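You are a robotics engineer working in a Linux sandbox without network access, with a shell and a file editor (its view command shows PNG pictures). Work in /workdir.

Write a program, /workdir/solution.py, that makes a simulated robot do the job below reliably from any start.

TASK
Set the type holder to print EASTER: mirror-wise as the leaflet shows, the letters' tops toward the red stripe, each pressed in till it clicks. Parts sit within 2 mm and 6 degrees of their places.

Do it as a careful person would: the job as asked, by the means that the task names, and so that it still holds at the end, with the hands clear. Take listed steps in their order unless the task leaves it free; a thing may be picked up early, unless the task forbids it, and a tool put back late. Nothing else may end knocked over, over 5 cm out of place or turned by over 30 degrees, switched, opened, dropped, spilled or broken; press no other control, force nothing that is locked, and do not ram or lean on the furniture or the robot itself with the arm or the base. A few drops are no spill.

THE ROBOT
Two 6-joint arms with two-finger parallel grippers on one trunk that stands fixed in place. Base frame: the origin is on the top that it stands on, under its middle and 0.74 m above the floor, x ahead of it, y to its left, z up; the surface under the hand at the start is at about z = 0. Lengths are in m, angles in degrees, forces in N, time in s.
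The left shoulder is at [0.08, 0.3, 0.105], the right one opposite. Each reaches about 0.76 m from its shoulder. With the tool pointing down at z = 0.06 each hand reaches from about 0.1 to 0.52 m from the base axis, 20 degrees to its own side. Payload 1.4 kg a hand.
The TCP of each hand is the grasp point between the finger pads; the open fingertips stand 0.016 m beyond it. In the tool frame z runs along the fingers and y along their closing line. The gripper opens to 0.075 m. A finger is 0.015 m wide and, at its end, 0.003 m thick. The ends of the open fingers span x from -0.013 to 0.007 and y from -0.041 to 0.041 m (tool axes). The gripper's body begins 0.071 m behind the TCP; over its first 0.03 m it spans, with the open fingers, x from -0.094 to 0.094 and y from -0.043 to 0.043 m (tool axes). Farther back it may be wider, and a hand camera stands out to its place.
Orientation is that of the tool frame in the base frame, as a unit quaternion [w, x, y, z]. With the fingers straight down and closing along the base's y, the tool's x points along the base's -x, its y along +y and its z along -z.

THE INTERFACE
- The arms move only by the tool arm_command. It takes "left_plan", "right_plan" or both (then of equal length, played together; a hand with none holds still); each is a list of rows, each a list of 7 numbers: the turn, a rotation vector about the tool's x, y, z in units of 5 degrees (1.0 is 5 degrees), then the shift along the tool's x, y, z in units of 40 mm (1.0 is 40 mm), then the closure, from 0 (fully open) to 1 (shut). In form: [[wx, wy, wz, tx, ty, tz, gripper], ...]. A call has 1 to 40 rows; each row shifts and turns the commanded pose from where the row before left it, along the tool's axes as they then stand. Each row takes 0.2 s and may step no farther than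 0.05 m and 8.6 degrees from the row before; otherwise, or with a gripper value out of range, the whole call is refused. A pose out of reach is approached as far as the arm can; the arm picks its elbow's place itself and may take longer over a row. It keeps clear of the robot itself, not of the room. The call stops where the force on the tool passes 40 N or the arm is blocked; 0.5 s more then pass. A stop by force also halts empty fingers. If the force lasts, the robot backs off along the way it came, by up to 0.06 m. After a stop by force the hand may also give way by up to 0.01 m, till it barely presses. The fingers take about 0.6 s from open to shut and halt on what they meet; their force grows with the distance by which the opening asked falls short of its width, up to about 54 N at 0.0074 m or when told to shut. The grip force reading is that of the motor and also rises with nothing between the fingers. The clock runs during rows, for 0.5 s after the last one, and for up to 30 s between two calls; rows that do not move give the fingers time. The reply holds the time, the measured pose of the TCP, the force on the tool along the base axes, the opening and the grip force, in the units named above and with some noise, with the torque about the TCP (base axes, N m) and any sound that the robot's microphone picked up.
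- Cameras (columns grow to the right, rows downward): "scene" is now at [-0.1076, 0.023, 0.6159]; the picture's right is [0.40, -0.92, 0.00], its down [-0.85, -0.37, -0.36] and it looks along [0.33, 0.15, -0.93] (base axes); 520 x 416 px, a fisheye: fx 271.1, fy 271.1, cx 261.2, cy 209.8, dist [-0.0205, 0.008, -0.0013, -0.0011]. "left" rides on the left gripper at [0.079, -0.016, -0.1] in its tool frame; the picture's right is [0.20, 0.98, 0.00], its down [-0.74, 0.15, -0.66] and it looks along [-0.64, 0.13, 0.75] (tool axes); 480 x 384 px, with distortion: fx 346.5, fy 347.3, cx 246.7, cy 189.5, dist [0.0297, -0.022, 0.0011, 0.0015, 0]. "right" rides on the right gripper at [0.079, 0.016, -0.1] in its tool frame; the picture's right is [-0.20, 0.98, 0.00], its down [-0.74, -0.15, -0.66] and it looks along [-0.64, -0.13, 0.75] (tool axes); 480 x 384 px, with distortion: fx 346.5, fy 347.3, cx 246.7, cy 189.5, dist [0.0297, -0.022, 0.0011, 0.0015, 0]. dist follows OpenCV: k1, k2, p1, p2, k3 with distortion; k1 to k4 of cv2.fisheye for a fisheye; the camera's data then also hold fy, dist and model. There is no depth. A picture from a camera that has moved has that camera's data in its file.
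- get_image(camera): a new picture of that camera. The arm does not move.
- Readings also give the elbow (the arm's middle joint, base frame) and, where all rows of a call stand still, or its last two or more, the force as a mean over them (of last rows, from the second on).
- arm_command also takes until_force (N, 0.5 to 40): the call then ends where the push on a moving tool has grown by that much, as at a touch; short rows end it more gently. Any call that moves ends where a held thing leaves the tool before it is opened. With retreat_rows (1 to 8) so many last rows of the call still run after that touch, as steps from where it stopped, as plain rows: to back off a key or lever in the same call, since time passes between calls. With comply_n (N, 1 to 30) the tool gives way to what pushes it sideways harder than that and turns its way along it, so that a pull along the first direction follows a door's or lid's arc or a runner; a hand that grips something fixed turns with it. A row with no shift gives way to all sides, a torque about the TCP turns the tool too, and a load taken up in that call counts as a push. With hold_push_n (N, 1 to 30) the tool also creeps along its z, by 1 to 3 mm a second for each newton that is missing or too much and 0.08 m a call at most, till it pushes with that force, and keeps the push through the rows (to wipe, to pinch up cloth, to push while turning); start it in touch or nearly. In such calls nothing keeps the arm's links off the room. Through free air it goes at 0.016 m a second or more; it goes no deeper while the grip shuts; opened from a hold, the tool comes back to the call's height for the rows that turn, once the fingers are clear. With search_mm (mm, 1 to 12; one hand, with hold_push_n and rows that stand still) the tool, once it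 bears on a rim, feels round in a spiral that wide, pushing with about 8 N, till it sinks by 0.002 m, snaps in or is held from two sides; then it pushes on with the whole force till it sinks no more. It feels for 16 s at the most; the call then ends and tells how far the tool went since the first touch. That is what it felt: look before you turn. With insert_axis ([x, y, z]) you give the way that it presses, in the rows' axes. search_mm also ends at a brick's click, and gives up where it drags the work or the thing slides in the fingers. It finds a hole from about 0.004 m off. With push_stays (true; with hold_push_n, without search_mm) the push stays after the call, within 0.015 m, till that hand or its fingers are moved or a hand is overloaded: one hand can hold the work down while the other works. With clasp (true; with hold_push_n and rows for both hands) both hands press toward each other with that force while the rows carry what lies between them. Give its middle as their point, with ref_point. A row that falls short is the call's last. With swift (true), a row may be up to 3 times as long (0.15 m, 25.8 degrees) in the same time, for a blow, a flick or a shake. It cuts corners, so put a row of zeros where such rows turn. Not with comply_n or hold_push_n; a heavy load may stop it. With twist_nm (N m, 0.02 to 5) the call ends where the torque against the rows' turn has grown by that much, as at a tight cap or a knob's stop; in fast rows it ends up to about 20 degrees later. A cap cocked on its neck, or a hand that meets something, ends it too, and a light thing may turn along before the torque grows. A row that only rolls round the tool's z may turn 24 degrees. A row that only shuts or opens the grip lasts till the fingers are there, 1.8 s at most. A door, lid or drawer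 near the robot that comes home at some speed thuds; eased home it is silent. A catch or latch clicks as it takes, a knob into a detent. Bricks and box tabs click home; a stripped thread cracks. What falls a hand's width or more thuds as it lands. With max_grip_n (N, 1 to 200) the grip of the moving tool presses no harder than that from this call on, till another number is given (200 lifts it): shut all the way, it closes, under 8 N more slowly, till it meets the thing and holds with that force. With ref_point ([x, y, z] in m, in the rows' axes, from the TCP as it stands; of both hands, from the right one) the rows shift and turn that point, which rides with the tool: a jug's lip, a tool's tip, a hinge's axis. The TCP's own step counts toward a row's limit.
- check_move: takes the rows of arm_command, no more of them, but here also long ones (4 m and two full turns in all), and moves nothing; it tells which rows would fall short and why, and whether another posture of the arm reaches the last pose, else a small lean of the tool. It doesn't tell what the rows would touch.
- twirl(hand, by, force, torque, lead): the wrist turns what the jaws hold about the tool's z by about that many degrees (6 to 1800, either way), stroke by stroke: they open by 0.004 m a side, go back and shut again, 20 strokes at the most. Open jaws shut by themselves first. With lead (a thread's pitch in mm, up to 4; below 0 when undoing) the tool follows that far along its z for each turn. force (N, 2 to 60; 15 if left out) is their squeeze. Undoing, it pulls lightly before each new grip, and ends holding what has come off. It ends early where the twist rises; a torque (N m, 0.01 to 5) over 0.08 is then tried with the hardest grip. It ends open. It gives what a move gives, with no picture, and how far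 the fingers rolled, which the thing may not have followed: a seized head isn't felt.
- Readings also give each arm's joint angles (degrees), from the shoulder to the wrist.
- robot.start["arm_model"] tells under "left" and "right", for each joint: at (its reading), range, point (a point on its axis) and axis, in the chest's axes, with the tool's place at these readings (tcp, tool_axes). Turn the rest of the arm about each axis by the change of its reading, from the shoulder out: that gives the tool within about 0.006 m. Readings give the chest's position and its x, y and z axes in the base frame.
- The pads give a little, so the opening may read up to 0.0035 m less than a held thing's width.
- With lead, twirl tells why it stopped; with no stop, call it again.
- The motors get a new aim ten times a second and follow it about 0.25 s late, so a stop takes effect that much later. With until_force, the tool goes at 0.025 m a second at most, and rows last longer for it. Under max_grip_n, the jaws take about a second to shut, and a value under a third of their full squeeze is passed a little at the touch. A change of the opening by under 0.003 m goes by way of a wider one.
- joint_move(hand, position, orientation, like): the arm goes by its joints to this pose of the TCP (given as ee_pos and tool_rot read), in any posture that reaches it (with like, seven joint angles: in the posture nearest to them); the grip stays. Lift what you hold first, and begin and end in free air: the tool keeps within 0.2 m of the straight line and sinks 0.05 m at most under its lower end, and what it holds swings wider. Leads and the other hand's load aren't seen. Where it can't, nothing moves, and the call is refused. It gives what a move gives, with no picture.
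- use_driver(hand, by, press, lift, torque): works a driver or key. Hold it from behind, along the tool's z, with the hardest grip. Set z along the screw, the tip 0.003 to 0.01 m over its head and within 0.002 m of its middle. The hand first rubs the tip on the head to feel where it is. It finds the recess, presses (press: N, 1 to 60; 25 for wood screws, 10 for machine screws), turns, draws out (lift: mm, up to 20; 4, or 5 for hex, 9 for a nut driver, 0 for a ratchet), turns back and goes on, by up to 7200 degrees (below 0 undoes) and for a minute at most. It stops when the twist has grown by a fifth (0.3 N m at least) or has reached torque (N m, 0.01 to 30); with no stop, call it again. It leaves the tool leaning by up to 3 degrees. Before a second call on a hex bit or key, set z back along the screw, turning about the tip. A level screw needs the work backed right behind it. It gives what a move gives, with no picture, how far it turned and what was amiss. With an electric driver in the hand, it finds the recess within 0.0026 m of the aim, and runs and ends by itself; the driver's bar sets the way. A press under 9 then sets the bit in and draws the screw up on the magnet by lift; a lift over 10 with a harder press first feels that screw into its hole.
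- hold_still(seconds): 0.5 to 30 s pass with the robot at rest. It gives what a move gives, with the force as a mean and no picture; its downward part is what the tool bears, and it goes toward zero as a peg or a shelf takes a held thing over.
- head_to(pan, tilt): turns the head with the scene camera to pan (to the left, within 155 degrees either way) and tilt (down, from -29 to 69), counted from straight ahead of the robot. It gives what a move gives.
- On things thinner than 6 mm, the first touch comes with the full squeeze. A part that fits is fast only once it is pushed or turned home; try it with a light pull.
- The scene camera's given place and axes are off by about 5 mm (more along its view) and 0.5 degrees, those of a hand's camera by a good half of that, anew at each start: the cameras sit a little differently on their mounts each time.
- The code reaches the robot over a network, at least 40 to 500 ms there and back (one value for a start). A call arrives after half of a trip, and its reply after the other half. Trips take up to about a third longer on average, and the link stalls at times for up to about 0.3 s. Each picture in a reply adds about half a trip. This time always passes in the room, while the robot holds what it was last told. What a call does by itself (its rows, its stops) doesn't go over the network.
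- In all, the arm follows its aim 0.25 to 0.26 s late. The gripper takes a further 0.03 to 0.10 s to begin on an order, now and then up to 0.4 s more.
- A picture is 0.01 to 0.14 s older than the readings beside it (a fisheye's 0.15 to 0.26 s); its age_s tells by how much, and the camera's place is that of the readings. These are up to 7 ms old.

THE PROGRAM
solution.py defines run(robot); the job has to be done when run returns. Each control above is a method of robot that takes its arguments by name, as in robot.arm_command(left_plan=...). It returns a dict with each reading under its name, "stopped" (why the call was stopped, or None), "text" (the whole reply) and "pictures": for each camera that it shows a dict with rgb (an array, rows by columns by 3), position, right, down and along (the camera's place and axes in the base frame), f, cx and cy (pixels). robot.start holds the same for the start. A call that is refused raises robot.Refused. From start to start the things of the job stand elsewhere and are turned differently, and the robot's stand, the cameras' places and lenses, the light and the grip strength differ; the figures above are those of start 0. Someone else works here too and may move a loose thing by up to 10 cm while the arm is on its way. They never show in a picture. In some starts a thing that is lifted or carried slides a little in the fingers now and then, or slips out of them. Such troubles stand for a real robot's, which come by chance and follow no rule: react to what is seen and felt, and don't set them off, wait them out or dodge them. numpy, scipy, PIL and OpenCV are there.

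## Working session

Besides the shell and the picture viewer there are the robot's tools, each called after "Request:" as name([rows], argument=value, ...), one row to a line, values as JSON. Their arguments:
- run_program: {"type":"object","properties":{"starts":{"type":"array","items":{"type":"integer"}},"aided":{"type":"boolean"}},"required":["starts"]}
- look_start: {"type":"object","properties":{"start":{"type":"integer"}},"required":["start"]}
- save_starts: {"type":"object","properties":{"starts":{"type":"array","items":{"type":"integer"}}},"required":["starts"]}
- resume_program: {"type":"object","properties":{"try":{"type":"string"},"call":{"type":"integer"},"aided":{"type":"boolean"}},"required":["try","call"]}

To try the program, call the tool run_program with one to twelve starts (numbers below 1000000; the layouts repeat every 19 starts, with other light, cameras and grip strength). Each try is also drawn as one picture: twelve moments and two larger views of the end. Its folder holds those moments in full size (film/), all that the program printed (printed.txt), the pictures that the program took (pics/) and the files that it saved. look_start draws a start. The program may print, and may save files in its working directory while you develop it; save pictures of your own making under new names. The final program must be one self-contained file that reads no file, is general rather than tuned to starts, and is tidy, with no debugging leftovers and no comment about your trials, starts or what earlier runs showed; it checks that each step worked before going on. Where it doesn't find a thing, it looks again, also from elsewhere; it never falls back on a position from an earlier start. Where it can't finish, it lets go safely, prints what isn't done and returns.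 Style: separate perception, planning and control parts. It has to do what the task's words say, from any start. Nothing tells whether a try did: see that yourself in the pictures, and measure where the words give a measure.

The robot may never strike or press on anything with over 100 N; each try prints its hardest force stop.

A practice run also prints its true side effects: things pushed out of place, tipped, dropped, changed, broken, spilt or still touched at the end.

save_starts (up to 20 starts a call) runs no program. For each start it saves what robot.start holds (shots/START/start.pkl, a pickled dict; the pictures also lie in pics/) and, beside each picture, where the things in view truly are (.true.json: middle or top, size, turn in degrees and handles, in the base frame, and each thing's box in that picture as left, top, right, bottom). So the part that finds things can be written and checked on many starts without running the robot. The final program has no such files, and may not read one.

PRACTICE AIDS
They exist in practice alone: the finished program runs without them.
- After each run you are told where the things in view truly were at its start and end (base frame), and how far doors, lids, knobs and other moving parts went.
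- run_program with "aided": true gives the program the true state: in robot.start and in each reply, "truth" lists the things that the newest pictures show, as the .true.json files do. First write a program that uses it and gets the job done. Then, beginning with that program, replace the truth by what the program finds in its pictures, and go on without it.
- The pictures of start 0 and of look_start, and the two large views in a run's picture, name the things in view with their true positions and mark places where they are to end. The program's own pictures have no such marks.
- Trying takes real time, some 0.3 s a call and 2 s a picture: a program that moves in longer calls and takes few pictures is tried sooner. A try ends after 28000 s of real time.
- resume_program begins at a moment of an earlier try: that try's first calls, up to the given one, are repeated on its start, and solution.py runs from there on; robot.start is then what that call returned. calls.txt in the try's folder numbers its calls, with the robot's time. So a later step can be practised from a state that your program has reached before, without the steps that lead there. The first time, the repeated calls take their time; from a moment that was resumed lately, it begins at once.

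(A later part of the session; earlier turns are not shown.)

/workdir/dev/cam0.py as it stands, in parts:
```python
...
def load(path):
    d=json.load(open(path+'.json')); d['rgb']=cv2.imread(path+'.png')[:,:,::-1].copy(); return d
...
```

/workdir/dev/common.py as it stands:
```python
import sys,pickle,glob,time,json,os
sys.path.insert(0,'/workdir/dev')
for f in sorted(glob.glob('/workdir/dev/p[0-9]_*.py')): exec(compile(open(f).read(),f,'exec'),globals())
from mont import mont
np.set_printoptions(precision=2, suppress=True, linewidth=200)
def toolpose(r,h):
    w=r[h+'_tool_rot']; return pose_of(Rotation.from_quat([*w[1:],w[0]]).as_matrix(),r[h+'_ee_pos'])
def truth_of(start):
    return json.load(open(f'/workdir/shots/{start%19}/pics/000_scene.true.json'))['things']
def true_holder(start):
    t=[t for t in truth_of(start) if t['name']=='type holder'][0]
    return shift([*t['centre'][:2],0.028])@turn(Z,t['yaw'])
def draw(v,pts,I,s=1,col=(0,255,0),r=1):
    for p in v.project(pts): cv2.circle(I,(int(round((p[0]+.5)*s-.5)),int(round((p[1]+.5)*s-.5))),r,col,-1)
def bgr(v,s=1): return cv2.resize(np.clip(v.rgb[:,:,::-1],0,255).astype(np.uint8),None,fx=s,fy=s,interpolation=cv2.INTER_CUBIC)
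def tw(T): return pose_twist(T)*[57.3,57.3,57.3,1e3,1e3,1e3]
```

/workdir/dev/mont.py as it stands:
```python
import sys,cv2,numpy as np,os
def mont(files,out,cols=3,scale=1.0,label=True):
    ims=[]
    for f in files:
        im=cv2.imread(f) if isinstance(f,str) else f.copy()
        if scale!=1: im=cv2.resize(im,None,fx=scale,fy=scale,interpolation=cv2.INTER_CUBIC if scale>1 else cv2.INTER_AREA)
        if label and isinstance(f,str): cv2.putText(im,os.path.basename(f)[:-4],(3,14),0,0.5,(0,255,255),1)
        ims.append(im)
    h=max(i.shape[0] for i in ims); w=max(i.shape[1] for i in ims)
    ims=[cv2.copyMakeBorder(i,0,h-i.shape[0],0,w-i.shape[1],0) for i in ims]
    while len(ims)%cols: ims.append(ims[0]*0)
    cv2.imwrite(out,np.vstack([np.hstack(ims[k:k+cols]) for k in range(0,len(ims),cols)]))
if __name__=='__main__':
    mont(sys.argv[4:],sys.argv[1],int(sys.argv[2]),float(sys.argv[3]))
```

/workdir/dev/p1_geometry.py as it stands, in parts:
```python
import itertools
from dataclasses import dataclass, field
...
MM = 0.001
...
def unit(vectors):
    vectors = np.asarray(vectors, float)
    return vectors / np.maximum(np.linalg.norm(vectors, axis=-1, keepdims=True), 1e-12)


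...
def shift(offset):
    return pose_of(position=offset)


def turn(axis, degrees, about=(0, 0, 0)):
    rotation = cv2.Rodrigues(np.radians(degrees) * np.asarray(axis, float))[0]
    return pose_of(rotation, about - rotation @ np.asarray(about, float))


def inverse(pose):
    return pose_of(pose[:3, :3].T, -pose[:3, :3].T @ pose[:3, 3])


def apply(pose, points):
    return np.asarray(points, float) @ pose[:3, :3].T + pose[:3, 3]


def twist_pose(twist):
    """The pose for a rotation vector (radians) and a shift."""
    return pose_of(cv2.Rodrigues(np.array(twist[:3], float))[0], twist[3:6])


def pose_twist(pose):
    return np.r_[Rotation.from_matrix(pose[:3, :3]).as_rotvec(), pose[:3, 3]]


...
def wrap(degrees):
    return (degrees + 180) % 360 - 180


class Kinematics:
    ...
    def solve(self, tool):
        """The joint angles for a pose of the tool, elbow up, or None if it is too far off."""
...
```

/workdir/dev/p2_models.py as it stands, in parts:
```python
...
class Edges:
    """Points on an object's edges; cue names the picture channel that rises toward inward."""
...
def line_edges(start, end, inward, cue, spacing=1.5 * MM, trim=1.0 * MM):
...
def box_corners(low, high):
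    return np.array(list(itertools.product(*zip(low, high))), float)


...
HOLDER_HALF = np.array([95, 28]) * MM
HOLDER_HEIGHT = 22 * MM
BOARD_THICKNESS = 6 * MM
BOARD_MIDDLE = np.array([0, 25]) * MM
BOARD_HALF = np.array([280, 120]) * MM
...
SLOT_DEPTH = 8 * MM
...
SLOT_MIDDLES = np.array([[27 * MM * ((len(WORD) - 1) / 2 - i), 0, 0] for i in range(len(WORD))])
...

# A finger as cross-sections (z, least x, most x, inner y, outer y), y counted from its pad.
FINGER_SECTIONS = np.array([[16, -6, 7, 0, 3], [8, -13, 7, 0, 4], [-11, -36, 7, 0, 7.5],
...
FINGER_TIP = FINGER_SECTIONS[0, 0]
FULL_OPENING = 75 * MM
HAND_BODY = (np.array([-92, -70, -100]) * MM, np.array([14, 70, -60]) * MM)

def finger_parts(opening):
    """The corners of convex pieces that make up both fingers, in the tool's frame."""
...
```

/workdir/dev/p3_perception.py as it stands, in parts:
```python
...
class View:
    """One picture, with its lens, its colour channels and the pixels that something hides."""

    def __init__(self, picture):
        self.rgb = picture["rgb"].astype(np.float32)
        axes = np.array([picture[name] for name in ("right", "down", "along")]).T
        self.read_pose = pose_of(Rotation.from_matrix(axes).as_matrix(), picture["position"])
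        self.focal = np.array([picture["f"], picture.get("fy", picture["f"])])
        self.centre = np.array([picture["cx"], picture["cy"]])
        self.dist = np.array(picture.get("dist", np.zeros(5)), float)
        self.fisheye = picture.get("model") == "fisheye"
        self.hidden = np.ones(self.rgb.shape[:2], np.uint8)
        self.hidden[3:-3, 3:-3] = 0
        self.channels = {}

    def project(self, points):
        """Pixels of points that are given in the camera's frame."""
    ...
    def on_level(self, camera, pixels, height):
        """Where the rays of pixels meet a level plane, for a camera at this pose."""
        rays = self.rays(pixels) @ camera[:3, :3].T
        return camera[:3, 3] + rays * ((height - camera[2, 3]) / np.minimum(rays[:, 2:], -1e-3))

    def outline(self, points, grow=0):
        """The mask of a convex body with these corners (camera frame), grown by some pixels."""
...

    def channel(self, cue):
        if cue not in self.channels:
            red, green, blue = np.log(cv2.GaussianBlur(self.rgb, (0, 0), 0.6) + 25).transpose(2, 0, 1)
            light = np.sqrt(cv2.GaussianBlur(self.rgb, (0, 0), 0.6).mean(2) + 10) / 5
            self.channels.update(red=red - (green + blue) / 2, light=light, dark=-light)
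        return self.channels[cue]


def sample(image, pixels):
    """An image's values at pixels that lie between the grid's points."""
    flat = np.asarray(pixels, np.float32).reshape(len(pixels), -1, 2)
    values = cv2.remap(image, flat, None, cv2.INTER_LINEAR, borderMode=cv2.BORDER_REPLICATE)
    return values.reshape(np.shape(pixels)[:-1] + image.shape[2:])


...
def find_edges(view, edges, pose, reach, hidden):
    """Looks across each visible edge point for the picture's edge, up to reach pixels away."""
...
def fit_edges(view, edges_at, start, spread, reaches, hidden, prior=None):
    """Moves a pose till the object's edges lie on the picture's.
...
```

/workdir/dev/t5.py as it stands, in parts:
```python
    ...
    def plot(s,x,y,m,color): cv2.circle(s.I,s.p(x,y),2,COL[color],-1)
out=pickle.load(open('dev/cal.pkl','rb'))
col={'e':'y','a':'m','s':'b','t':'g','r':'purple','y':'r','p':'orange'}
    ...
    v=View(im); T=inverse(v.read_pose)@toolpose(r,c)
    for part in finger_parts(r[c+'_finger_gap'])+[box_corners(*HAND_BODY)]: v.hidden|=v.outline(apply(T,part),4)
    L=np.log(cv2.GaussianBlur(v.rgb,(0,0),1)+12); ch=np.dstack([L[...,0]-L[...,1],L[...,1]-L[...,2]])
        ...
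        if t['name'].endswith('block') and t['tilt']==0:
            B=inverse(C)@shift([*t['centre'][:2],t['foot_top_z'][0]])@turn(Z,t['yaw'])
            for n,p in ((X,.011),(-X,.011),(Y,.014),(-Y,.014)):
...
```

View /workdir/view/m.png

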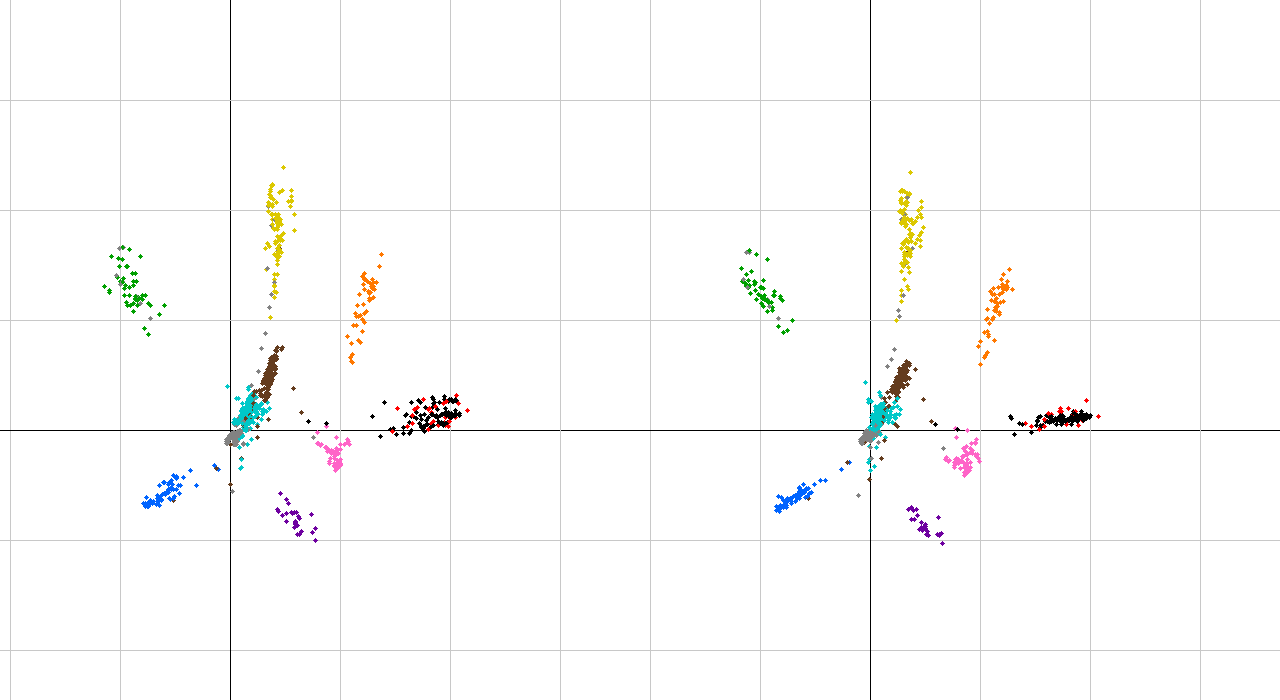

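```bash
cd /workdir; cat > dev/t6.py <<'EOF'
from common import *
P=dict(body=24.,pad=26.,padx=10.,pady=13.,w=1.3,round=0.5,top=27.,
 H=9.,Ex=5.2,Em=3.2,Ax=6.5,Ab=-3.,Tx=6.8,Sx=5.2,Sa=155.,Sx2=5.2,Sa2=155.,Sm=0.,Rx=5.3,Rc=0.,Rr=5.4,Rl=0.8,Rf=-5.3,Rm=0.)
def arc(c,r,a,b): 
    t=np.radians(np.linspace(a,b,25)); return np.c_[c[0]+r[0]*np.cos(t),c[1]+r[1]*np.sin(t)]
def strokes(l,P):
    H=P['H']
    if l=='E': return [[(-P['Ex'],H),(P['Ex'],H),(P['Ex'],-H),(-P['Ex'],-H)],[(P['Ex'],0),(-P['Em'],0)]]
    if l=='A':
        x=P['Ax']*(H-P['Ab'])/2/H
        return [[(-P['Ax'],-H),(0,H),(P['Ax'],-H)],[(-x,P['Ab']),(x,P['Ab'])]]
    if l=='T': return [[(-P['Tx'],H),(P['Tx'],H)],[(0,H),(0,-H)]]
    if l=='S': return [np.r_[arc((0,(H+P['Sm'])/2),(P['Sx'],(H-P['Sm'])/2),P['Sa'],-90),arc((0,(P['Sm']-H)/2),(P['Sx2'],(H+P['Sm'])/2),90,180+P['Sa2'])[1:]]]
    if l=='R': return [np.r_[[(P['Rx'],-H),(P['Rx'],H)],arc((P['Rc'],(H+P['Rm'])/2),(P['Rr'],(H-P['Rm'])/2),90,270),[(P['Rx'],P['Rm'])]],[(P['Rl'],P['Rm']),(P['Rf'],-H)]]
def sdist(pts,st):
    d=np.full(len(pts),1e9)
    for s in st:
        s=np.array(s,float); a=s[:-1]; ab=s[1:]-a
        t=np.clip(((pts[:,None]-a)*ab).sum(2)/(ab*ab).sum(1),0,1)
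        d=np.minimum(d,np.linalg.norm(pts[:,None]-a-t[...,None]*ab,axis=2).min(1))
    return d
def glyph(l,P):
    g=np.stack(np.meshgrid(np.arange(-10,10,.1),np.arange(-13,13,.1)),-1)
    st=strokes(l,P); m=(sdist(g.reshape(-1,2),st).reshape(g.shape[:2])<P['w']).astype(np.uint8)
    pts=np.concatenate([c[::9,0] for c in cv2.findContours(m,cv2.RETR_LIST,cv2.CHAIN_APPROX_NONE)[0]])*.1+[-10,-13]
    n=unit(np.c_[sdist(pts+[.5,0],st)-sdist(pts-[.5,0],st),sdist(pts+[0,.5],st)-sdist(pts-[0,.5],st)])
    return pts,n
G0={l:glyph(l,P) for l in 'EASTR'}
def gl(l,P):
    pts,n=G0[l]; st=strokes(l,P)
    for i in range(2): pts=pts+n*(P['w']-sdist(pts,st))[:,None]
    return pts,n
COL={'E':(.17,.9),'T':(-.5,.63),'S':(-.35,-.3),'R':(.25,-.43),'A':(.42,-.14)}
def edges(l,P,eye,G):
    out=[]
    lo=np.array([-11,-14,0.])*MM; hi=np.array([11,14,P['body']])*MM; c=(lo+hi)/2; h=(hi-lo)/2
    for ax in range(3):
        i,j=[k for k in range(3) if k!=ax]
        for si in (1,-1):
            for sj in (1,-1):
                n1=si*np.eye(3)[i]; n2=sj*np.eye(3)[j]; m=c+n1*h+n2*h
                f1=(eye-m)@n1>0; f2=(eye-m)@n2>0
                if f1==f2 or (j==2 and sj==1 and f2): continue
                a=np.eye(3)[ax]; ns=unit(np.cross(a,eye-m)); ns*=np.sign(ns@(n1+n2))
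                m=m+P['round']*MM*(ns-n1-n2)
                out.append(line_edges(m-a*h,m+a*h,-ns,l,spacing=1.53*MM,trim=2*MM))
    for n,a,d,e in ((X,Y,'padx','pady'),(-X,Y,'padx','pady'),(Y,X,'pady','padx'),(-Y,X,'pady','padx')):
        m=n*P[d]*MM; L=(10 if e=='padx' else 13)*MM
        if unit(eye-m-Z*.026)@n>0.15: m=m+Z*P['body']*MM; out.append(line_edges(m-a*L,m+a*L,n,l,spacing=1.53*MM))
        elif unit(eye-m-Z*.026)@n<0: m=m+Z*P['pad']*MM; out.append(line_edges(m-a*L,m+a*L,-n,'light',spacing=1.53*MM))
    pts,n=G[l]; n=np.c_[n,0*n[:,0]]
    z=np.where(n@eye>0,P['pad'],P['top'])
    out.append(Edges(np.c_[pts,z]*MM,np.cross(n,Z),-n,np.full(len(n),'dark','U8')))
    return sum(out[1:],out[0])
def prep(v):
    L=np.log(cv2.GaussianBlur(v.rgb,(0,0),.6)+12); ch=np.dstack([L[...,0]-L[...,1],L[...,1]-L[...,2]])-np.float32([.03,0])
    for l,c in COL.items():
        u=unit(c); v.channels[l]=(ch@u-0.7*np.abs(ch@[-u[1],u[0]])).astype(np.float32)
    v.channel('light')
obs=[]; G={l:gl(l,P) for l in 'EASTR'}
for s,c,r,im,C,sup,cnt,_ in pickle.load(open('dev/cal.pkl','rb')):
    v=View(im); T=inverse(v.read_pose)@toolpose(r,c); prep(v)
    for part in finger_parts(r[c+'_finger_gap'])+[box_corners(*HAND_BODY)]: v.hidden|=v.outline(apply(T,part),6)
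    for t in truth_of(s):
        l=t['name'][7].upper()
        if t['name'].endswith('block') and t['tilt']==0 and l in COL:
            B=inverse(C)@shift([*t['centre'][:2],t['foot_top_z'][0]])@turn(Z,t['yaw'])
            if B[2,3]<0.05 or np.linalg.norm(B[:3,3])>0.24: continue
            f=fit_edges(v,lambda p:edges(l,P,inverse(p)[:3,3],G),B,np.array([.2,.2,2,.002,.002,.0002]),[6,4,3,2,1.5],v.hidden)
            if f.count>110 and f.support>0.6: obs.append([v,l,f.pose,B,f.support])
print(len(obs),{l:sum(o[1]==l for o in obs) for l in COL},np.mean([o[4] for o in obs]))
spread=np.array([.2,.2,2,.002,.002,.0002]); stiff=1/np.r_[np.radians(spread[:3]),spread[3:]]
keys=list(P)
for it in range(5):
    G={l:gl(l,P) for l in 'EASTR'}; Ps=[{**P,k:P[k]+0.05} for k in keys]; Gs=[{l:gl(l,p) for l in 'EASTR'} for p in Ps]
    A=np.zeros((len(keys),)*2); b=np.zeros(len(keys)); tot=[]
    for o in obs:
        v,l,pose,B,_=o
        f=fit_edges(v,lambda p:edges(l,P,inverse(p)[:3,3],G),pose,spread,[2,1.5],v.hidden,B); pose=o[2]=f.pose; o[4]=f.support
        eye=inverse(pose)[:3,3]; E=edges(l,P,eye,G)
        shown=sample(v.hidden.astype(np.float32),v.project(apply(pose,E.points)))==0
        e,found,nm,stg=find_edges(v,E,pose,2,v.hidden)
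        ms=lambda at,pts:np.sum((v.project(apply(at,pts))-found)*nm,1)
        m=ms(pose,e.points); w=stg/(1+(m/0.8)**2)**2/1.9
        Jp=np.array([ms(pose@twist_pose(1e-5*a),e.points)-m for a in np.eye(6)]).T/1e-5
        J=[]
        for p,g in zip(Ps,Gs):
            E2=edges(l,p,eye,g); J.append((ms(pose,E2.points[shown])-m)/.05 if len(E2.points)==len(shown) else 0*m)
        J=np.array(J).T; Hp=Jp.T*w@Jp+np.diag(stiff**2); Hx=J.T*w@Jp
        gp=Jp.T@(w*m)+stiff**2*pose_twist(inverse(B)@pose)
        A+=J.T*w@J-Hx@np.linalg.solve(Hp,Hx.T); b+=J.T@(w*m)-Hx@np.linalg.solve(Hp,gp)
    d=-np.linalg.solve(A+np.eye(len(keys))*0.01,b)
    for k,x in zip(keys,d): P[k]+=x
    print(np.mean([o[4] for o in obs]))
print({k:round(float(x),2) for k,x in P.items()})
ims=[]; G={l:gl(l,P) for l in 'EASTR'}
for k in range(2):
  for l in 'EASTR':
    v,_,pose,_,_=sorted([o for o in obs if o[1]==l],key=lambda o:o[2][2,3])[k]
    I=bgr(v,4); draw(v,apply(pose,edges(l,P,inverse(pose)[:3,3],G).points),I,4)
    c=(v.project(apply(pose,[0,0,.014]))*4).astype(int); I=cv2.copyMakeBorder(I,200,200,200,200,0); ims.append(I[c[1]+10:c[1]+390,c[0]+10:c[0]+390])
mont(ims,'view/m.png',5)
EOF
time python3 dev/t6.py
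```

```text
17 {'E': 4, 'T': 0, 'S': 6, 'R': 5, 'A': 2} 0.9576483492895648
0.9559320614333563
0.9731689653941444
0.9744803234289241
0.9747577929072814
0.974935305070114
{'body': 24.11, 'pad': 26.31, 'padx': 9.99, 'pady': 13.0, 'w': 1.42, 'round': 0.5, 'top': 27.14, 'H': 8.97, 'Ex': 5.04, 'Em': 3.36, 'Ax': 6.53, 'Ab': -3.5, 'Tx': 6.8, 'Sx': 5.1, 'Sa': 152.41, 'Sx2': 5.09, 'Sa2': 152.56, 'Sm': 0.04, 'Rx': 4.9, 'Rc': -0.28, 'Rr': 5.2, 'Rl': -0.11, 'Rf': -6.04, 'Rm': -0.57}Traceback (most recent call last):
  File "/workdir/dev/t6.py", line 99, in <module>
    v,_,pose,_,_=sorted([o for o in obs if o[1]==l],key=lambda o:o[2][2,3])[k]
                 ~~~~~~~~~~~~~~~~~~~~~~~~~~~~~~~~~~~~~~~~~~~~~~~~~~~~~~~~~~^^^
IndexError: list index out of range

real	0m4.576s
user	0m4.514s
sys	0m0.231s
```

View /workdir/view/m.png

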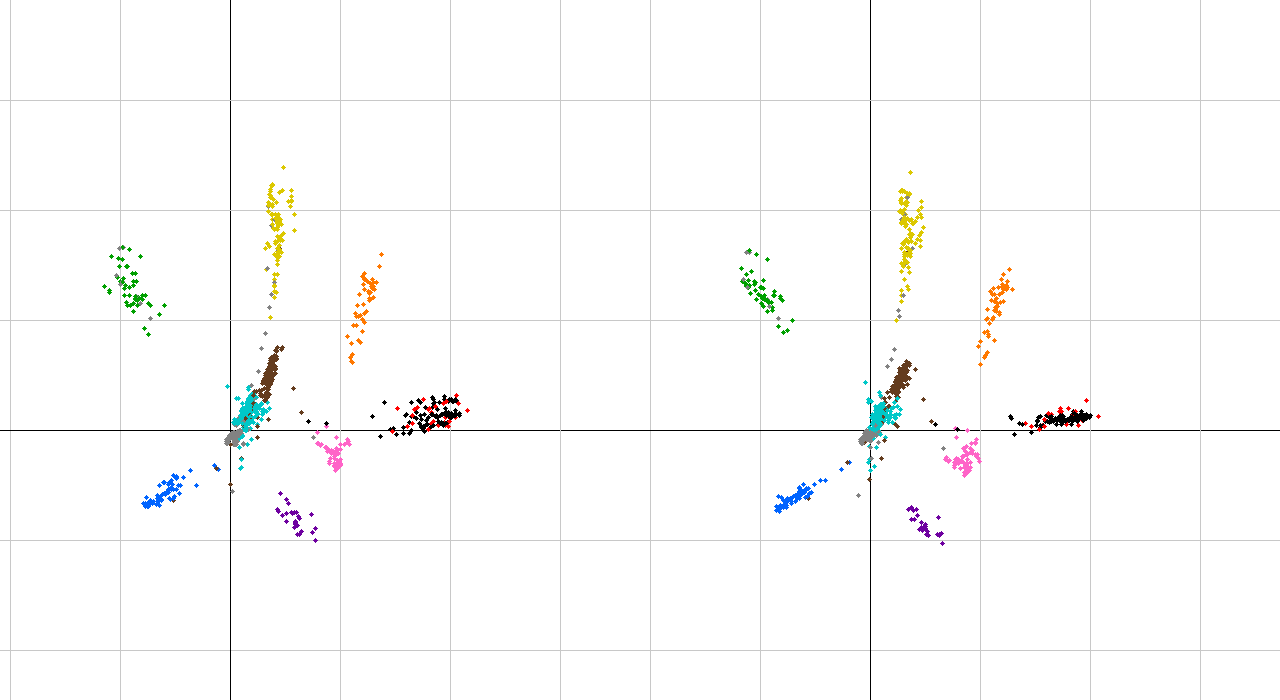

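```bash
cd /workdir; sed -i 's/f.count>110 and/f.count>65 and/; s/>0.24: continue/>0.27: continue/' dev/t6.py; time python3 dev/t6.py
```

```text
65 {'E': 17, 'T': 4, 'S': 26, 'R': 11, 'A': 7} 0.9596576316575832
0.9586133491860857
0.9731271834212667
0.9757539370774095
0.9759114811042381
0.9756943313426764
{'body': 24.09, 'pad': 26.38, 'padx': 9.97, 'pady': 13.0, 'w': 1.41, 'round': 0.53, 'top': 27.18, 'H': 8.96, 'Ex': 4.97, 'Em': 3.31, 'Ax': 6.5, 'Ab': -3.51, 'Tx': 6.18, 'Sx': 5.14, 'Sa': 151.97, 'Sx2': 5.12, 'Sa2': 152.01, 'Sm': 0.02, 'Rx': 4.93, 'Rc': -0.33, 'Rr': 5.17, 'Rl': -0.06, 'Rf': -6.02, 'Rm': -0.59}
real	0m10.697s
user	0m10.407s
sys	0m0.488s
```

View /workdir/view/m.png

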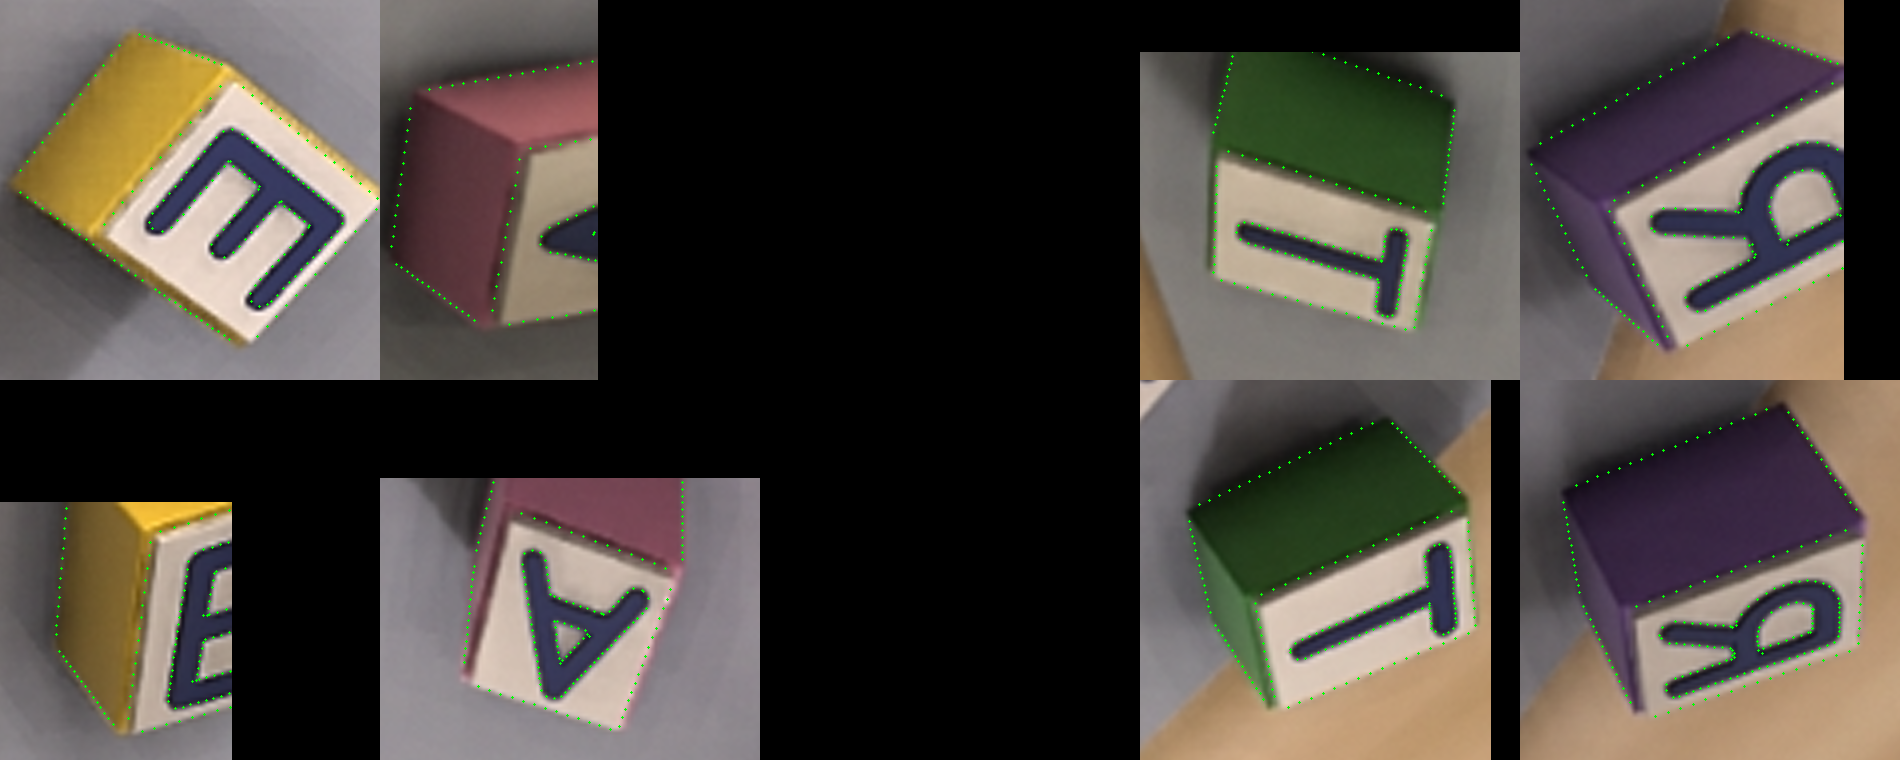

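```bash
cd /workdir; python3 - <<'EOF'
s=open('dev/p2_models.py').read()
add='''
# A block's frame: origin in its middle, y toward the letter's top, z out of the letter's face.
BLOCK_HALF = np.array([11, 14, 13.5]) * MM
BODY_BOX = (-BLOCK_HALF, np.array([11, 14, 10.55]) * MM)
PAD_BOX = (np.array([-10, -13, 10.55]) * MM, np.array([10, 13, 12.85]) * MM)
GLYPH_TOP = 13.65 * MM
STROKE_RADIUS = 1.4 * MM
BODY_ROUNDING = 0.5 * MM
BLOCK_CORNERS = box_corners(-BLOCK_HALF, BLOCK_HALF)
# The six ways to rest, upright first.
RESTING = [np.eye(4), turn(Y, 90), turn(Y, -90), turn(X, 90), turn(X, -90), turn(Y, 180)]
# Body colours as log(red / green) and log(green / blue). Y and P are spare letters.
BODY_CHROMA = {"E": (0.17, 0.90), "A": (0.42, -0.14), "S": (-0.35, -0.30), "T": (-0.50, 0.63),
               "R": (0.25, -0.43), "Y": (0.88, 0.05), "P": (0.57, 0.57)}


def arc(centre, radii, start, end):
    angles = np.radians(np.linspace(start, end, 20))
    return [tuple(point) for point in centre + radii * np.c_[np.cos(angles), np.sin(angles)]]


# The middle lines of the mirrored letters, in mm.
GLYPHS = {
    "E": [[(-5, 9), (5, 9), (5, -9), (-5, -9)], [(5, 0), (-3.3, 0)]],
    "A": [[(-6.5, -9), (0, 9), (6.5, -9)], [(-4.5, -3.5), (4.5, -3.5)]],
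    "S": [arc((0, 4.5), (5.1, 4.5), 152, -90) + arc((0, -4.5), (5.1, 4.5), 90, 332)[1:]],
    "T": [[(-6.3, 9), (6.3, 9)], [(0, 9), (0, -9)]],
    "R": [[(5, -9), (5, 9)] + arc((-0.3, 4.2), (5.2, 4.8), 90, 270) + [(5, -0.6)], [(0, -0.6), (-6, -9)]],
    "Y": [[(-6, 9), (0, 0), (6, 9)], [(0, 0), (0, -9)]],
    "P": [[(5, -9), (5, 9)] + arc((-0.3, 4), (5.2, 5), 90, 270) + [(5, -1)]],
}
TURNABLE = "S"  # reads the same after half a turn


def stroke_offsets(letter, points):
    """The way from the nearest middle line of a letter to each point."""
    lines = [np.array(stroke) * MM for stroke in GLYPHS[letter]]
    starts = np.concatenate([line[:-1] for line in lines])
    runs = np.concatenate([np.diff(line, axis=0) for line in lines])
    offsets = points[:, None] - starts
    offsets = offsets - np.clip(np.sum(offsets * runs, 2) / np.sum(runs * runs, 1), 0, 1)[..., None] * runs
    return offsets[np.arange(len(points)), np.argmin(np.linalg.norm(offsets, axis=2), 1)]


def face_grid(step):
    xs, ys = (np.arange(step / 2 - half, half, step) for half in PAD_BOX[1][:2])
    return np.stack(np.meshgrid(xs, ys), -1)


@functools.cache
def glyph_face(letter):
    """Points all over the letter's face, and which of them are on the letter."""
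    points = face_grid(0.8 * MM).reshape(-1, 2)
    inked = np.linalg.norm(stroke_offsets(letter, points), axis=1) < STROKE_RADIUS
    return np.c_[points, np.full(len(points), GLYPH_TOP - 0.5 * MM)], inked


@functools.cache
def glyph_outline(letter):
    """Points on a letter's outline and their outward normals."""
    grid = face_grid(0.1 * MM)
    inked = np.linalg.norm(stroke_offsets(letter, grid.reshape(-1, 2)), axis=1) < STROKE_RADIUS
    contours = cv2.findContours(inked.reshape(grid.shape[:2]).astype(np.uint8), cv2.RETR_LIST,
                                cv2.CHAIN_APPROX_NONE)[0]
    columns, rows = np.concatenate([contour[::9, 0] for contour in contours]).T
    offsets = stroke_offsets(letter, grid[rows, columns])
    points = grid[rows, columns] - offsets + STROKE_RADIUS * unit(offsets)
    return np.pad(points, ((0, 0), (0, 1))), np.pad(unit(offsets), ((0, 0), (0, 1)))


def face_shown(pose):
    """The cosine of the angle under which a camera sees the letter of a block at this pose."""
    return unit(inverse(pose)[:3, 3] - GLYPH_TOP * Z)[2]


def block_edges(letter, pose):
    """The edges of a block that a camera sees; pose is the block's in the camera's frame."""
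    eye, sides = inverse(pose)[:3, 3], []
    middle, half = np.mean(BODY_BOX, 0), (BODY_BOX[1] - BODY_BOX[0]) / 2
    for along, first, second in ((X, Y, Z), (Y, X, Z), (Z, X, Y)):
        for a, b in itertools.product((first, -first), (second, -second)):
            point = middle + (a + b) * half
            faces = (eye - point) @ a > 0, (eye - point) @ b > 0
            if faces[0] != faces[1] and not (faces[1] and b[2] > 0):
                outward = unit(np.cross(along, eye - point))
                outward *= np.sign(outward @ (a + b))
                point = point + BODY_ROUNDING * (outward - a - b)
                sides.append(line_edges(point - along * half, point + along * half, -outward, letter, trim=2 * MM))
    if face_shown(pose) > 0.25:
        half = PAD_BOX[1]
        for outward, along in ((X, Y), (-X, Y), (Y, X), (-Y, X)):
            top, foot = (outward + Z) * half, outward * half + Z * PAD_BOX[0]
            facing = unit(eye - top) @ outward
            if facing > 0.15:
                sides.append(line_edges(foot - along * half, foot + along * half, outward, letter))
            elif facing < 0:
                sides.append(line_edges(top - along * half, top + along * half, -outward, "light"))
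        points, normals = glyph_outline(letter)
        heights = np.where(normals @ eye > 0, half[2], GLYPH_TOP)
        sides.append(Edges(points + heights[:, None] * Z, np.cross(normals, Z), -normals,
                           np.full(len(points), "dark", "U8")))
    return sum(sides[1:], sides[0])


def half_height(pose):
    """How far a block at this pose reaches below its middle."""
    return np.abs(pose[2, :3]) @ BLOCK_HALF


def floor_height(holder, points):
    """The height of the table, the board or the holder under each point."""
    local = apply(inverse(holder), points)[..., :2]
    on_board = np.all(np.abs(local - BOARD_MIDDLE) < BOARD_HALF, -1)
    return BOARD_THICKNESS * on_board + HOLDER_HEIGHT * np.all(np.abs(local) < HOLDER_HALF, -1)


def seated_pose(holder, slot):
    return holder @ shift(SLOT_MIDDLES[slot] + (BLOCK_HALF[2] - SLOT_DEPTH) * Z)


'''
s=s.replace('# A finger as cross-sections',add.lstrip('\n')+'# A finger as cross-sections')
s=s.replace('HAND_BODY = (np.array([-92, -70, -100]) * MM, np.array([14, 70, -60]) * MM)','HAND_BODY = (np.array([-92, -70, -100]) * MM, np.array([10, 70, -62]) * MM)')
s=s.replace('FULL_OPENING =','FINGER_APEX = np.array([6.5, 1.7, 15.8]) * MM  # the point of a finger that its camera sees outermost\nFULL_OPENING =')
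open('dev/p2_models.py','w').write(s)
s=open('dev/p1_geometry.py').read().replace('import itertools','import functools\nimport itertools'); open('dev/p1_geometry.py','w').write(s)

s=open('dev/p3_perception.py').read()
a=s.index('    def channel(self, cue):'); b=s.index('def sample(')
s=s[:a]+'''    @functools.cached_property
    def smooth(self):
        return cv2.GaussianBlur(self.rgb, (0, 0), 0.6)

    @functools.cached_property
    def chroma(self):
        return -np.diff(np.log(self.smooth + 12), axis=2) - self.white

    def channel(self, cue):
        """An image that is high where the picture is light, dark, red or of a letter's colour."""
        if cue not in self.channels:
            if cue in BODY_CHROMA:
                hue = unit(BODY_CHROMA[cue])
                values = self.chroma @ hue - 0.7 * np.abs(self.chroma @ [-hue[1], hue[0]])
            elif cue == "red":
                values = np.log(self.smooth + 25) @ [1, -0.5, -0.5]
            else:
                values = np.sqrt(self.smooth.mean(2) + 10) * {"light": 0.2, "dark": -0.2}[cue]
            self.channels[cue] = values.astype(np.float32)
        return self.channels[cue]

    def likeness(self, letter):
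        """From 0 to 1: whether each pixel has the colour of this letter's body."""
        colour = np.array(BODY_CHROMA[letter])
        hue = unit(colour)
        depth = self.chroma @ hue / np.linalg.norm(colour)
        off_hue = np.degrees(np.abs(np.arctan2(self.chroma @ [-hue[1], hue[0]], self.chroma @ hue)))
        return (np.clip((depth - 0.42) / 0.16, 0, 1) * np.clip((22 - off_hue) / 8, 0, 1)).astype(np.float32)


'''+s[b:]
s=s.replace('''    def __init__(self, picture):
''','''    def __init__(self, picture, white=(0.04, 0.03)):
        self.white = np.array(white, np.float32)
''')
s+='''
def white_point(view, holder):
    """The chroma of the grey holder, whose pose in the camera's frame is given."""
    rim = np.c_[np.linspace(-1, 1, 60) * 90 * MM, np.full(60, -21 * MM), np.zeros(60)]
    pixels = view.project(apply(holder, rim))
    pixels = pixels[(sample(view.hidden, pixels) == 0) & (sample(view.rgb, pixels).max(1) < 245)]
    return view.white + np.median(sample(view.chroma, pixels), 0) if len(pixels) > 15 else view.white


def hide_hand(view, tool, opening):
    """Marks the pixels of the hand's own parts; tool is the tool's pose in the camera's frame."""
    for part in finger_parts(opening) + [box_corners(*HAND_BODY)]:
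        view.hidden |= view.outline(apply(tool, part), 3)


def locate_tool(view, tool, opening):
    """Corrects the tool's pose in the frame of its camera by the two fingertips, or gives None."""
    apexes = apply(tool, [(FINGER_APEX + opening / 2 * Y) * [1, side, 1] for side in (1, -1)])
    grey = view.channel("dark") - 3 * (view.chroma @ unit([1, 2])).astype(np.float32)
    steps = np.arange(-36, 36.1, 0.5)
    found = []
    for apex in apexes:
        pixel, inner = view.project(np.array([apex, apex - 10 * MM * tool[:3, 2]]))
        ahead = unit(pixel - inner)
        grid = pixel + steps[:, None, None] * ahead + steps[None, :, None] * (ahead[::-1] * [1, -1])
        patch = sample(grey, grid)
        finger, ground = np.percentile(patch[:30], 90), np.median(patch[-40:])
        labels = ndimage.label(patch > (finger + ground) / 2)[0]
        rows, columns = np.nonzero(labels == labels[0, np.argmax(ndimage.uniform_filter1d(patch[0], 15))])
        end = rows >= rows.max() - 3
        if finger - ground < 0.3 or np.ptp(columns[end]) > 24 or rows.max() > len(steps) - 10:
            return None
        found.append(grid[rows.max(), round(columns[end].mean())])
    solution = least_squares(lambda offset: (view.project(apexes + offset * MM) - found).ravel(), np.zeros(3))
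    if np.abs(solution.fun).max() > 2.5 or np.linalg.norm(solution.x) > 12:
        return None
    return shift(solution.x * MM) @ tool


def face_match(view, letter, pose, hidden):
    """The correlation of the picture with the letter as it would look on a block at this pose."""
    points, inked = glyph_face(letter)
    pixels = view.project(apply(pose, points))
    shown = sample(hidden, pixels) == 0
    if face_shown(pose) < 0.2 or min(np.sum(inked & shown), np.sum(~inked & shown)) < 40:
        return 0.0
    return np.corrcoef(sample(view.channel("dark"), pixels[shown]) + 1e-6 * inked[shown], inked[shown])[0, 1]


def body_mask(view, pose, window):
    """The pixels of a window (two slices) that the coloured body of a block would fill."""
    mask = np.zeros(view.hidden[window].shape, np.uint8)
    for box, value in ((BODY_BOX, 1), (PAD_BOX, 0))[:1 + (face_shown(pose) > 0)]:
        corners = view.project(apply(pose, box_corners(*box))) - (window[1].start, window[0].start)
        cv2.fillConvexPoly(mask, cv2.convexHull(np.round(corners * 8).astype(np.int32)), value, shift=3)
    return mask


def mask_middle(mask):
    moments = cv2.moments(mask)
    return np.array([moments["m10"], moments["m01"]]) / max(moments["m00"], 1e-6)


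def fit_block(view, letter, guess, spread, reach, hidden):
    """A block's pose in the camera's frame; spread is in degrees and m, reach in pixels."""
    return fit_edges(view, functools.partial(block_edges, letter), guess, np.repeat(spread, 3),
                     np.geomspace(reach, 1.5, 6), hidden)


@dataclass
class Block:
    """A loose block. From afar only its place is known, and perhaps not its letter."""

    letter: str
    pose: np.ndarray
    exact: bool = False
    read: bool = False
    quality: float = 0.0


def recognise_block(view, camera, holder, letter, blob):
    """The block that explains a blob of its colour in a hand's picture, or None."""
    middle = mask_middle(blob.astype(np.uint8))
    start = view.on_level(camera, middle, 15 * MM)[0]
    floor = floor_height(holder, start)
    radius = int(42 * MM * view.focal[0] / np.linalg.norm(start - camera[:3, 3]))
    window = tuple(slice(max(0, int(at) - radius), int(at) + radius) for at in middle[::-1])
    shown, observed, to_camera = 1 - view.hidden[window], blob[window].astype(np.uint8), inverse(camera)

    def overlap(pose):
        predicted = body_mask(view, pose, window) & shown
        return np.sum(predicted & observed) / np.sum(predicted | observed)

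    guesses = []
    for rest, yaw in itertools.product(range(len(RESTING)), range(0, 360, 10)):
        pose = turn(Z, yaw) @ RESTING[rest]
        height, aim = floor + half_height(pose), middle
        for _ in range(3):
            pose[:3, 3] = view.on_level(camera, aim, height)[0]
            aim = aim + mask_middle(observed) - mask_middle(body_mask(view, to_camera @ pose, window) & shown)
        guess = to_camera @ pose
        guesses.append((overlap(guess) + 0.3 * face_match(view, letter, guess, view.hidden), rest, yaw, guess))

    blocks, tried = [], []
    for _, rest, yaw, guess in sorted(guesses, key=lambda item: -item[0]):
        if any(rest == other and abs(wrap(yaw - at)) < 25 for other, at in tried):
            continue
        tried.append((rest, yaw))
        fit = fit_block(view, letter, guess, (6, 4 * MM), 8, view.hidden)
        match = face_match(view, letter, fit.pose, view.hidden)
        pose = camera @ fit.pose
        afloat = abs(pose[2, 3] - half_height(pose) - floor_height(holder, pose[:3, 3]))
        quality = overlap(fit.pose) + fit.support + (match - 0.5 if face_shown(fit.pose) > 0.25 else 0)
        if fit.count >= 30 and fit.support > 0.55 and overlap(fit.pose) > 0.55:
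            blocks.append(Block(letter, pose, True, match > 0.7, quality - max(0, afloat - 7 * MM) / (50 * MM)))
        if len(tried) == 10 or (blocks and blocks[-1].quality > 2.15):
            break
    return max(blocks, key=lambda block: block.quality, default=None)


def blocks_in_view(view, camera, holder, wanted):
    """The blocks in a hand's picture at whose rough places wanted is true."""
    blocks = []
    for letter in BODY_CHROMA:
        coloured = ndimage.binary_opening((view.likeness(letter) > 0.5) & (view.hidden == 0))
        labels, count = ndimage.label(coloured)
        for label in range(1, count + 1):
            blob = labels == label
            place = view.on_level(camera, mask_middle(blob.astype(np.uint8)), 15 * MM)[0]
            area = blob.sum() * (np.linalg.norm(place - camera[:3, 3]) / view.focal[0]) ** 2
            if 60 * MM * MM < area < 1800 * MM * MM and wanted(letter, place):
                blocks.append(recognise_block(view, camera, holder, letter, blob))
    return [block for block in blocks if block]

'''
open('dev/p3_perception.py','w').write(s)
EOF
cat > dev/t7.py <<'EOF'
from common import *
ims=[];E=[]
for s in range(19):
    r=pickle.load(open(f'shots/{s}/start.pkl','rb'))
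    for h in ('left','right'):
        v=View(r['pictures'][h]); T=inverse(v.read_pose)@toolpose(r,h)
        t=locate_tool(v,T,r[h+'_finger_gap'])
        print(s,h[0],None if t is None else (inverse(T)@t)[:3,3]*1e3,end='; ')
        if t is not None: E.append((inverse(T)@t)[:3,3]*1e3)
print(np.mean(E,0),np.std(E,0))
n=0;t0=time.time()
for s,c,r,im,C,sup,cnt,_ in pickle.load(open('dev/cal.pkl','rb'))[::2]:
    v=View(im); T=inverse(v.read_pose)@toolpose(r,c); hide_hand(v,T,r[c+'_finger_gap']+0.002); H=true_holder(s)
    v2=View(im,white_point(v,inverse(C)@H)); v2.hidden=v.hidden|v.outline(apply(inverse(C)@H,box_corners([-.083,.016,0],[.083,.027,0])),2); v=v2
    C2=C@twist_pose(np.random.randn(6)*[.005,.005,.005,.001,.001,.001])
    for b in blocks_in_view(v,C2,H,lambda l,p: np.linalg.norm(p-C[:3,3])<0.27):
        b.pose=C@inverse(C2)@b.pose
        t=min([t for t in truth_of(s) if t['name'].endswith('block')],key=lambda t:np.linalg.norm(t['centre']-b.pose[:3,3]))
        e=tw(inverse(shift(t['centre'])@turn(Z,t['yaw']))@b.pose); n+=1
        bad=t['name'][7].upper()!=b.letter or np.linalg.norm(e[3:])>4 or (np.linalg.norm(e[:3])>5 and not (b.letter=='S' and abs(e[2])>175))
        if bad: 
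            print(s,b.letter,t['name'],b.read,round(b.quality,2),e)
            I=bgr(v,2); P=inverse(C)@b.pose; draw(v,apply(P,block_edges(b.letter,P).points),I,2)
            q=(v.project(P[:3,3])*2).astype(int).clip(0,[960,768]); I=cv2.copyMakeBorder(I,100,100,100,100,0); ims.append(I[q[1]:q[1]+200,q[0]:q[0]+200])
print(n,time.time()-t0)
mont(ims[:27],'view/m.png',9)
EOF
time python3 dev/t7.py
```

```text
0 l [-3.71  0.95  0.17]; 0 r [-3.88 -0.72  4.21]; 1 l [-0.83 -2.3   0.69]; 1 r [-2.98 -3.43  6.91]; 2 l [ 0.08 -2.15 -1.87]; 2 r [-3.27 -2.95  1.47]; 3 l [-0.68  0.53  0.44]; 3 r [-2.63 -1.76  4.59]; 4 l [-3.33 -2.49  1.7 ]; 4 r [-2.88 -0.86  2.99]; 5 l [-0.63 -3.38  2.64]; 5 r [-2.6  -0.91 -1.66]; 6 l [ 3.84  0.2  -3.58]; 6 r [-2.97  2.02 -3.04]; 7 l [ 2.17 -4.42 -0.77]; 7 r [-4.9  -1.41  1.63]; 8 l [-2.59 -2.68  2.63]; 8 r [-3.5  -0.99  5.01]; 9 l [0.02 0.94 0.65]; 9 r [ 2.73  0.17 -3.42]; 10 l [-1.96 -0.56  1.8 ]; 10 r [ 0.03 -1.4   4.49]; 11 l [-2.85 -5.47 -2.89]; 11 r None; 12 l [ 3.1   0.53 -2.08]; 12 r [-2.75  1.76  1.67]; 13 l [-1.22  3.51  4.4 ]; 13 r [-3.14 -0.63  2.07]; 14 l [-4.32  1.74  1.22]; 14 r [-2.08 -1.37  3.34]; 15 l [-3.72 -1.36  4.53]; 15 r [0.62 2.36 0.64]; 16 l [-4.44 -0.23 -0.69]; 16 r None; 17 l [-1.69  0.04  2.42]; 17 r None; 18 l [-4.48 -1.    3.08]; 18 r [ 2.22 -1.31 -0.36]; [-1.69 -0.83  1.29] [2.31 1.92 2.61]
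0 P letter p block True 1.61 [-0.4  -0.16 98.11  4.12  3.95 -0.24]
12 P letter p block False 1.31 [  0.4   -3.43 -97.39   2.34   1.54   0.81]
12 P letter p block True 2.25 [ 0.84 -0.89  0.24  2.51  2.65 -2.63]
6 A letter a block False 1.41 [-0.25  0.27 -1.22  3.32 -2.68 -2.52]
6 P letter p block True 1.57 [-0.34 -0.59 98.18  4.26  4.17  0.17]
6 E letter e block False 1.82 [178.98   1.39   3.14   1.58  -0.7    0.93]
7 E letter e block False 1.44 [  -1.05    0.84 -176.75   -0.97    1.05    0.07]
7 E letter e block False 1.17 [ -0.94  -0.87 177.66   0.46  -0.07   0.34]
7 P letter p block False 1.46 [-0.7   0.39 97.53  4.23  3.9   0.14]
63 16.523443937301636
real	0m17.328s
user	0m17.192s
sys	0m0.228s
```

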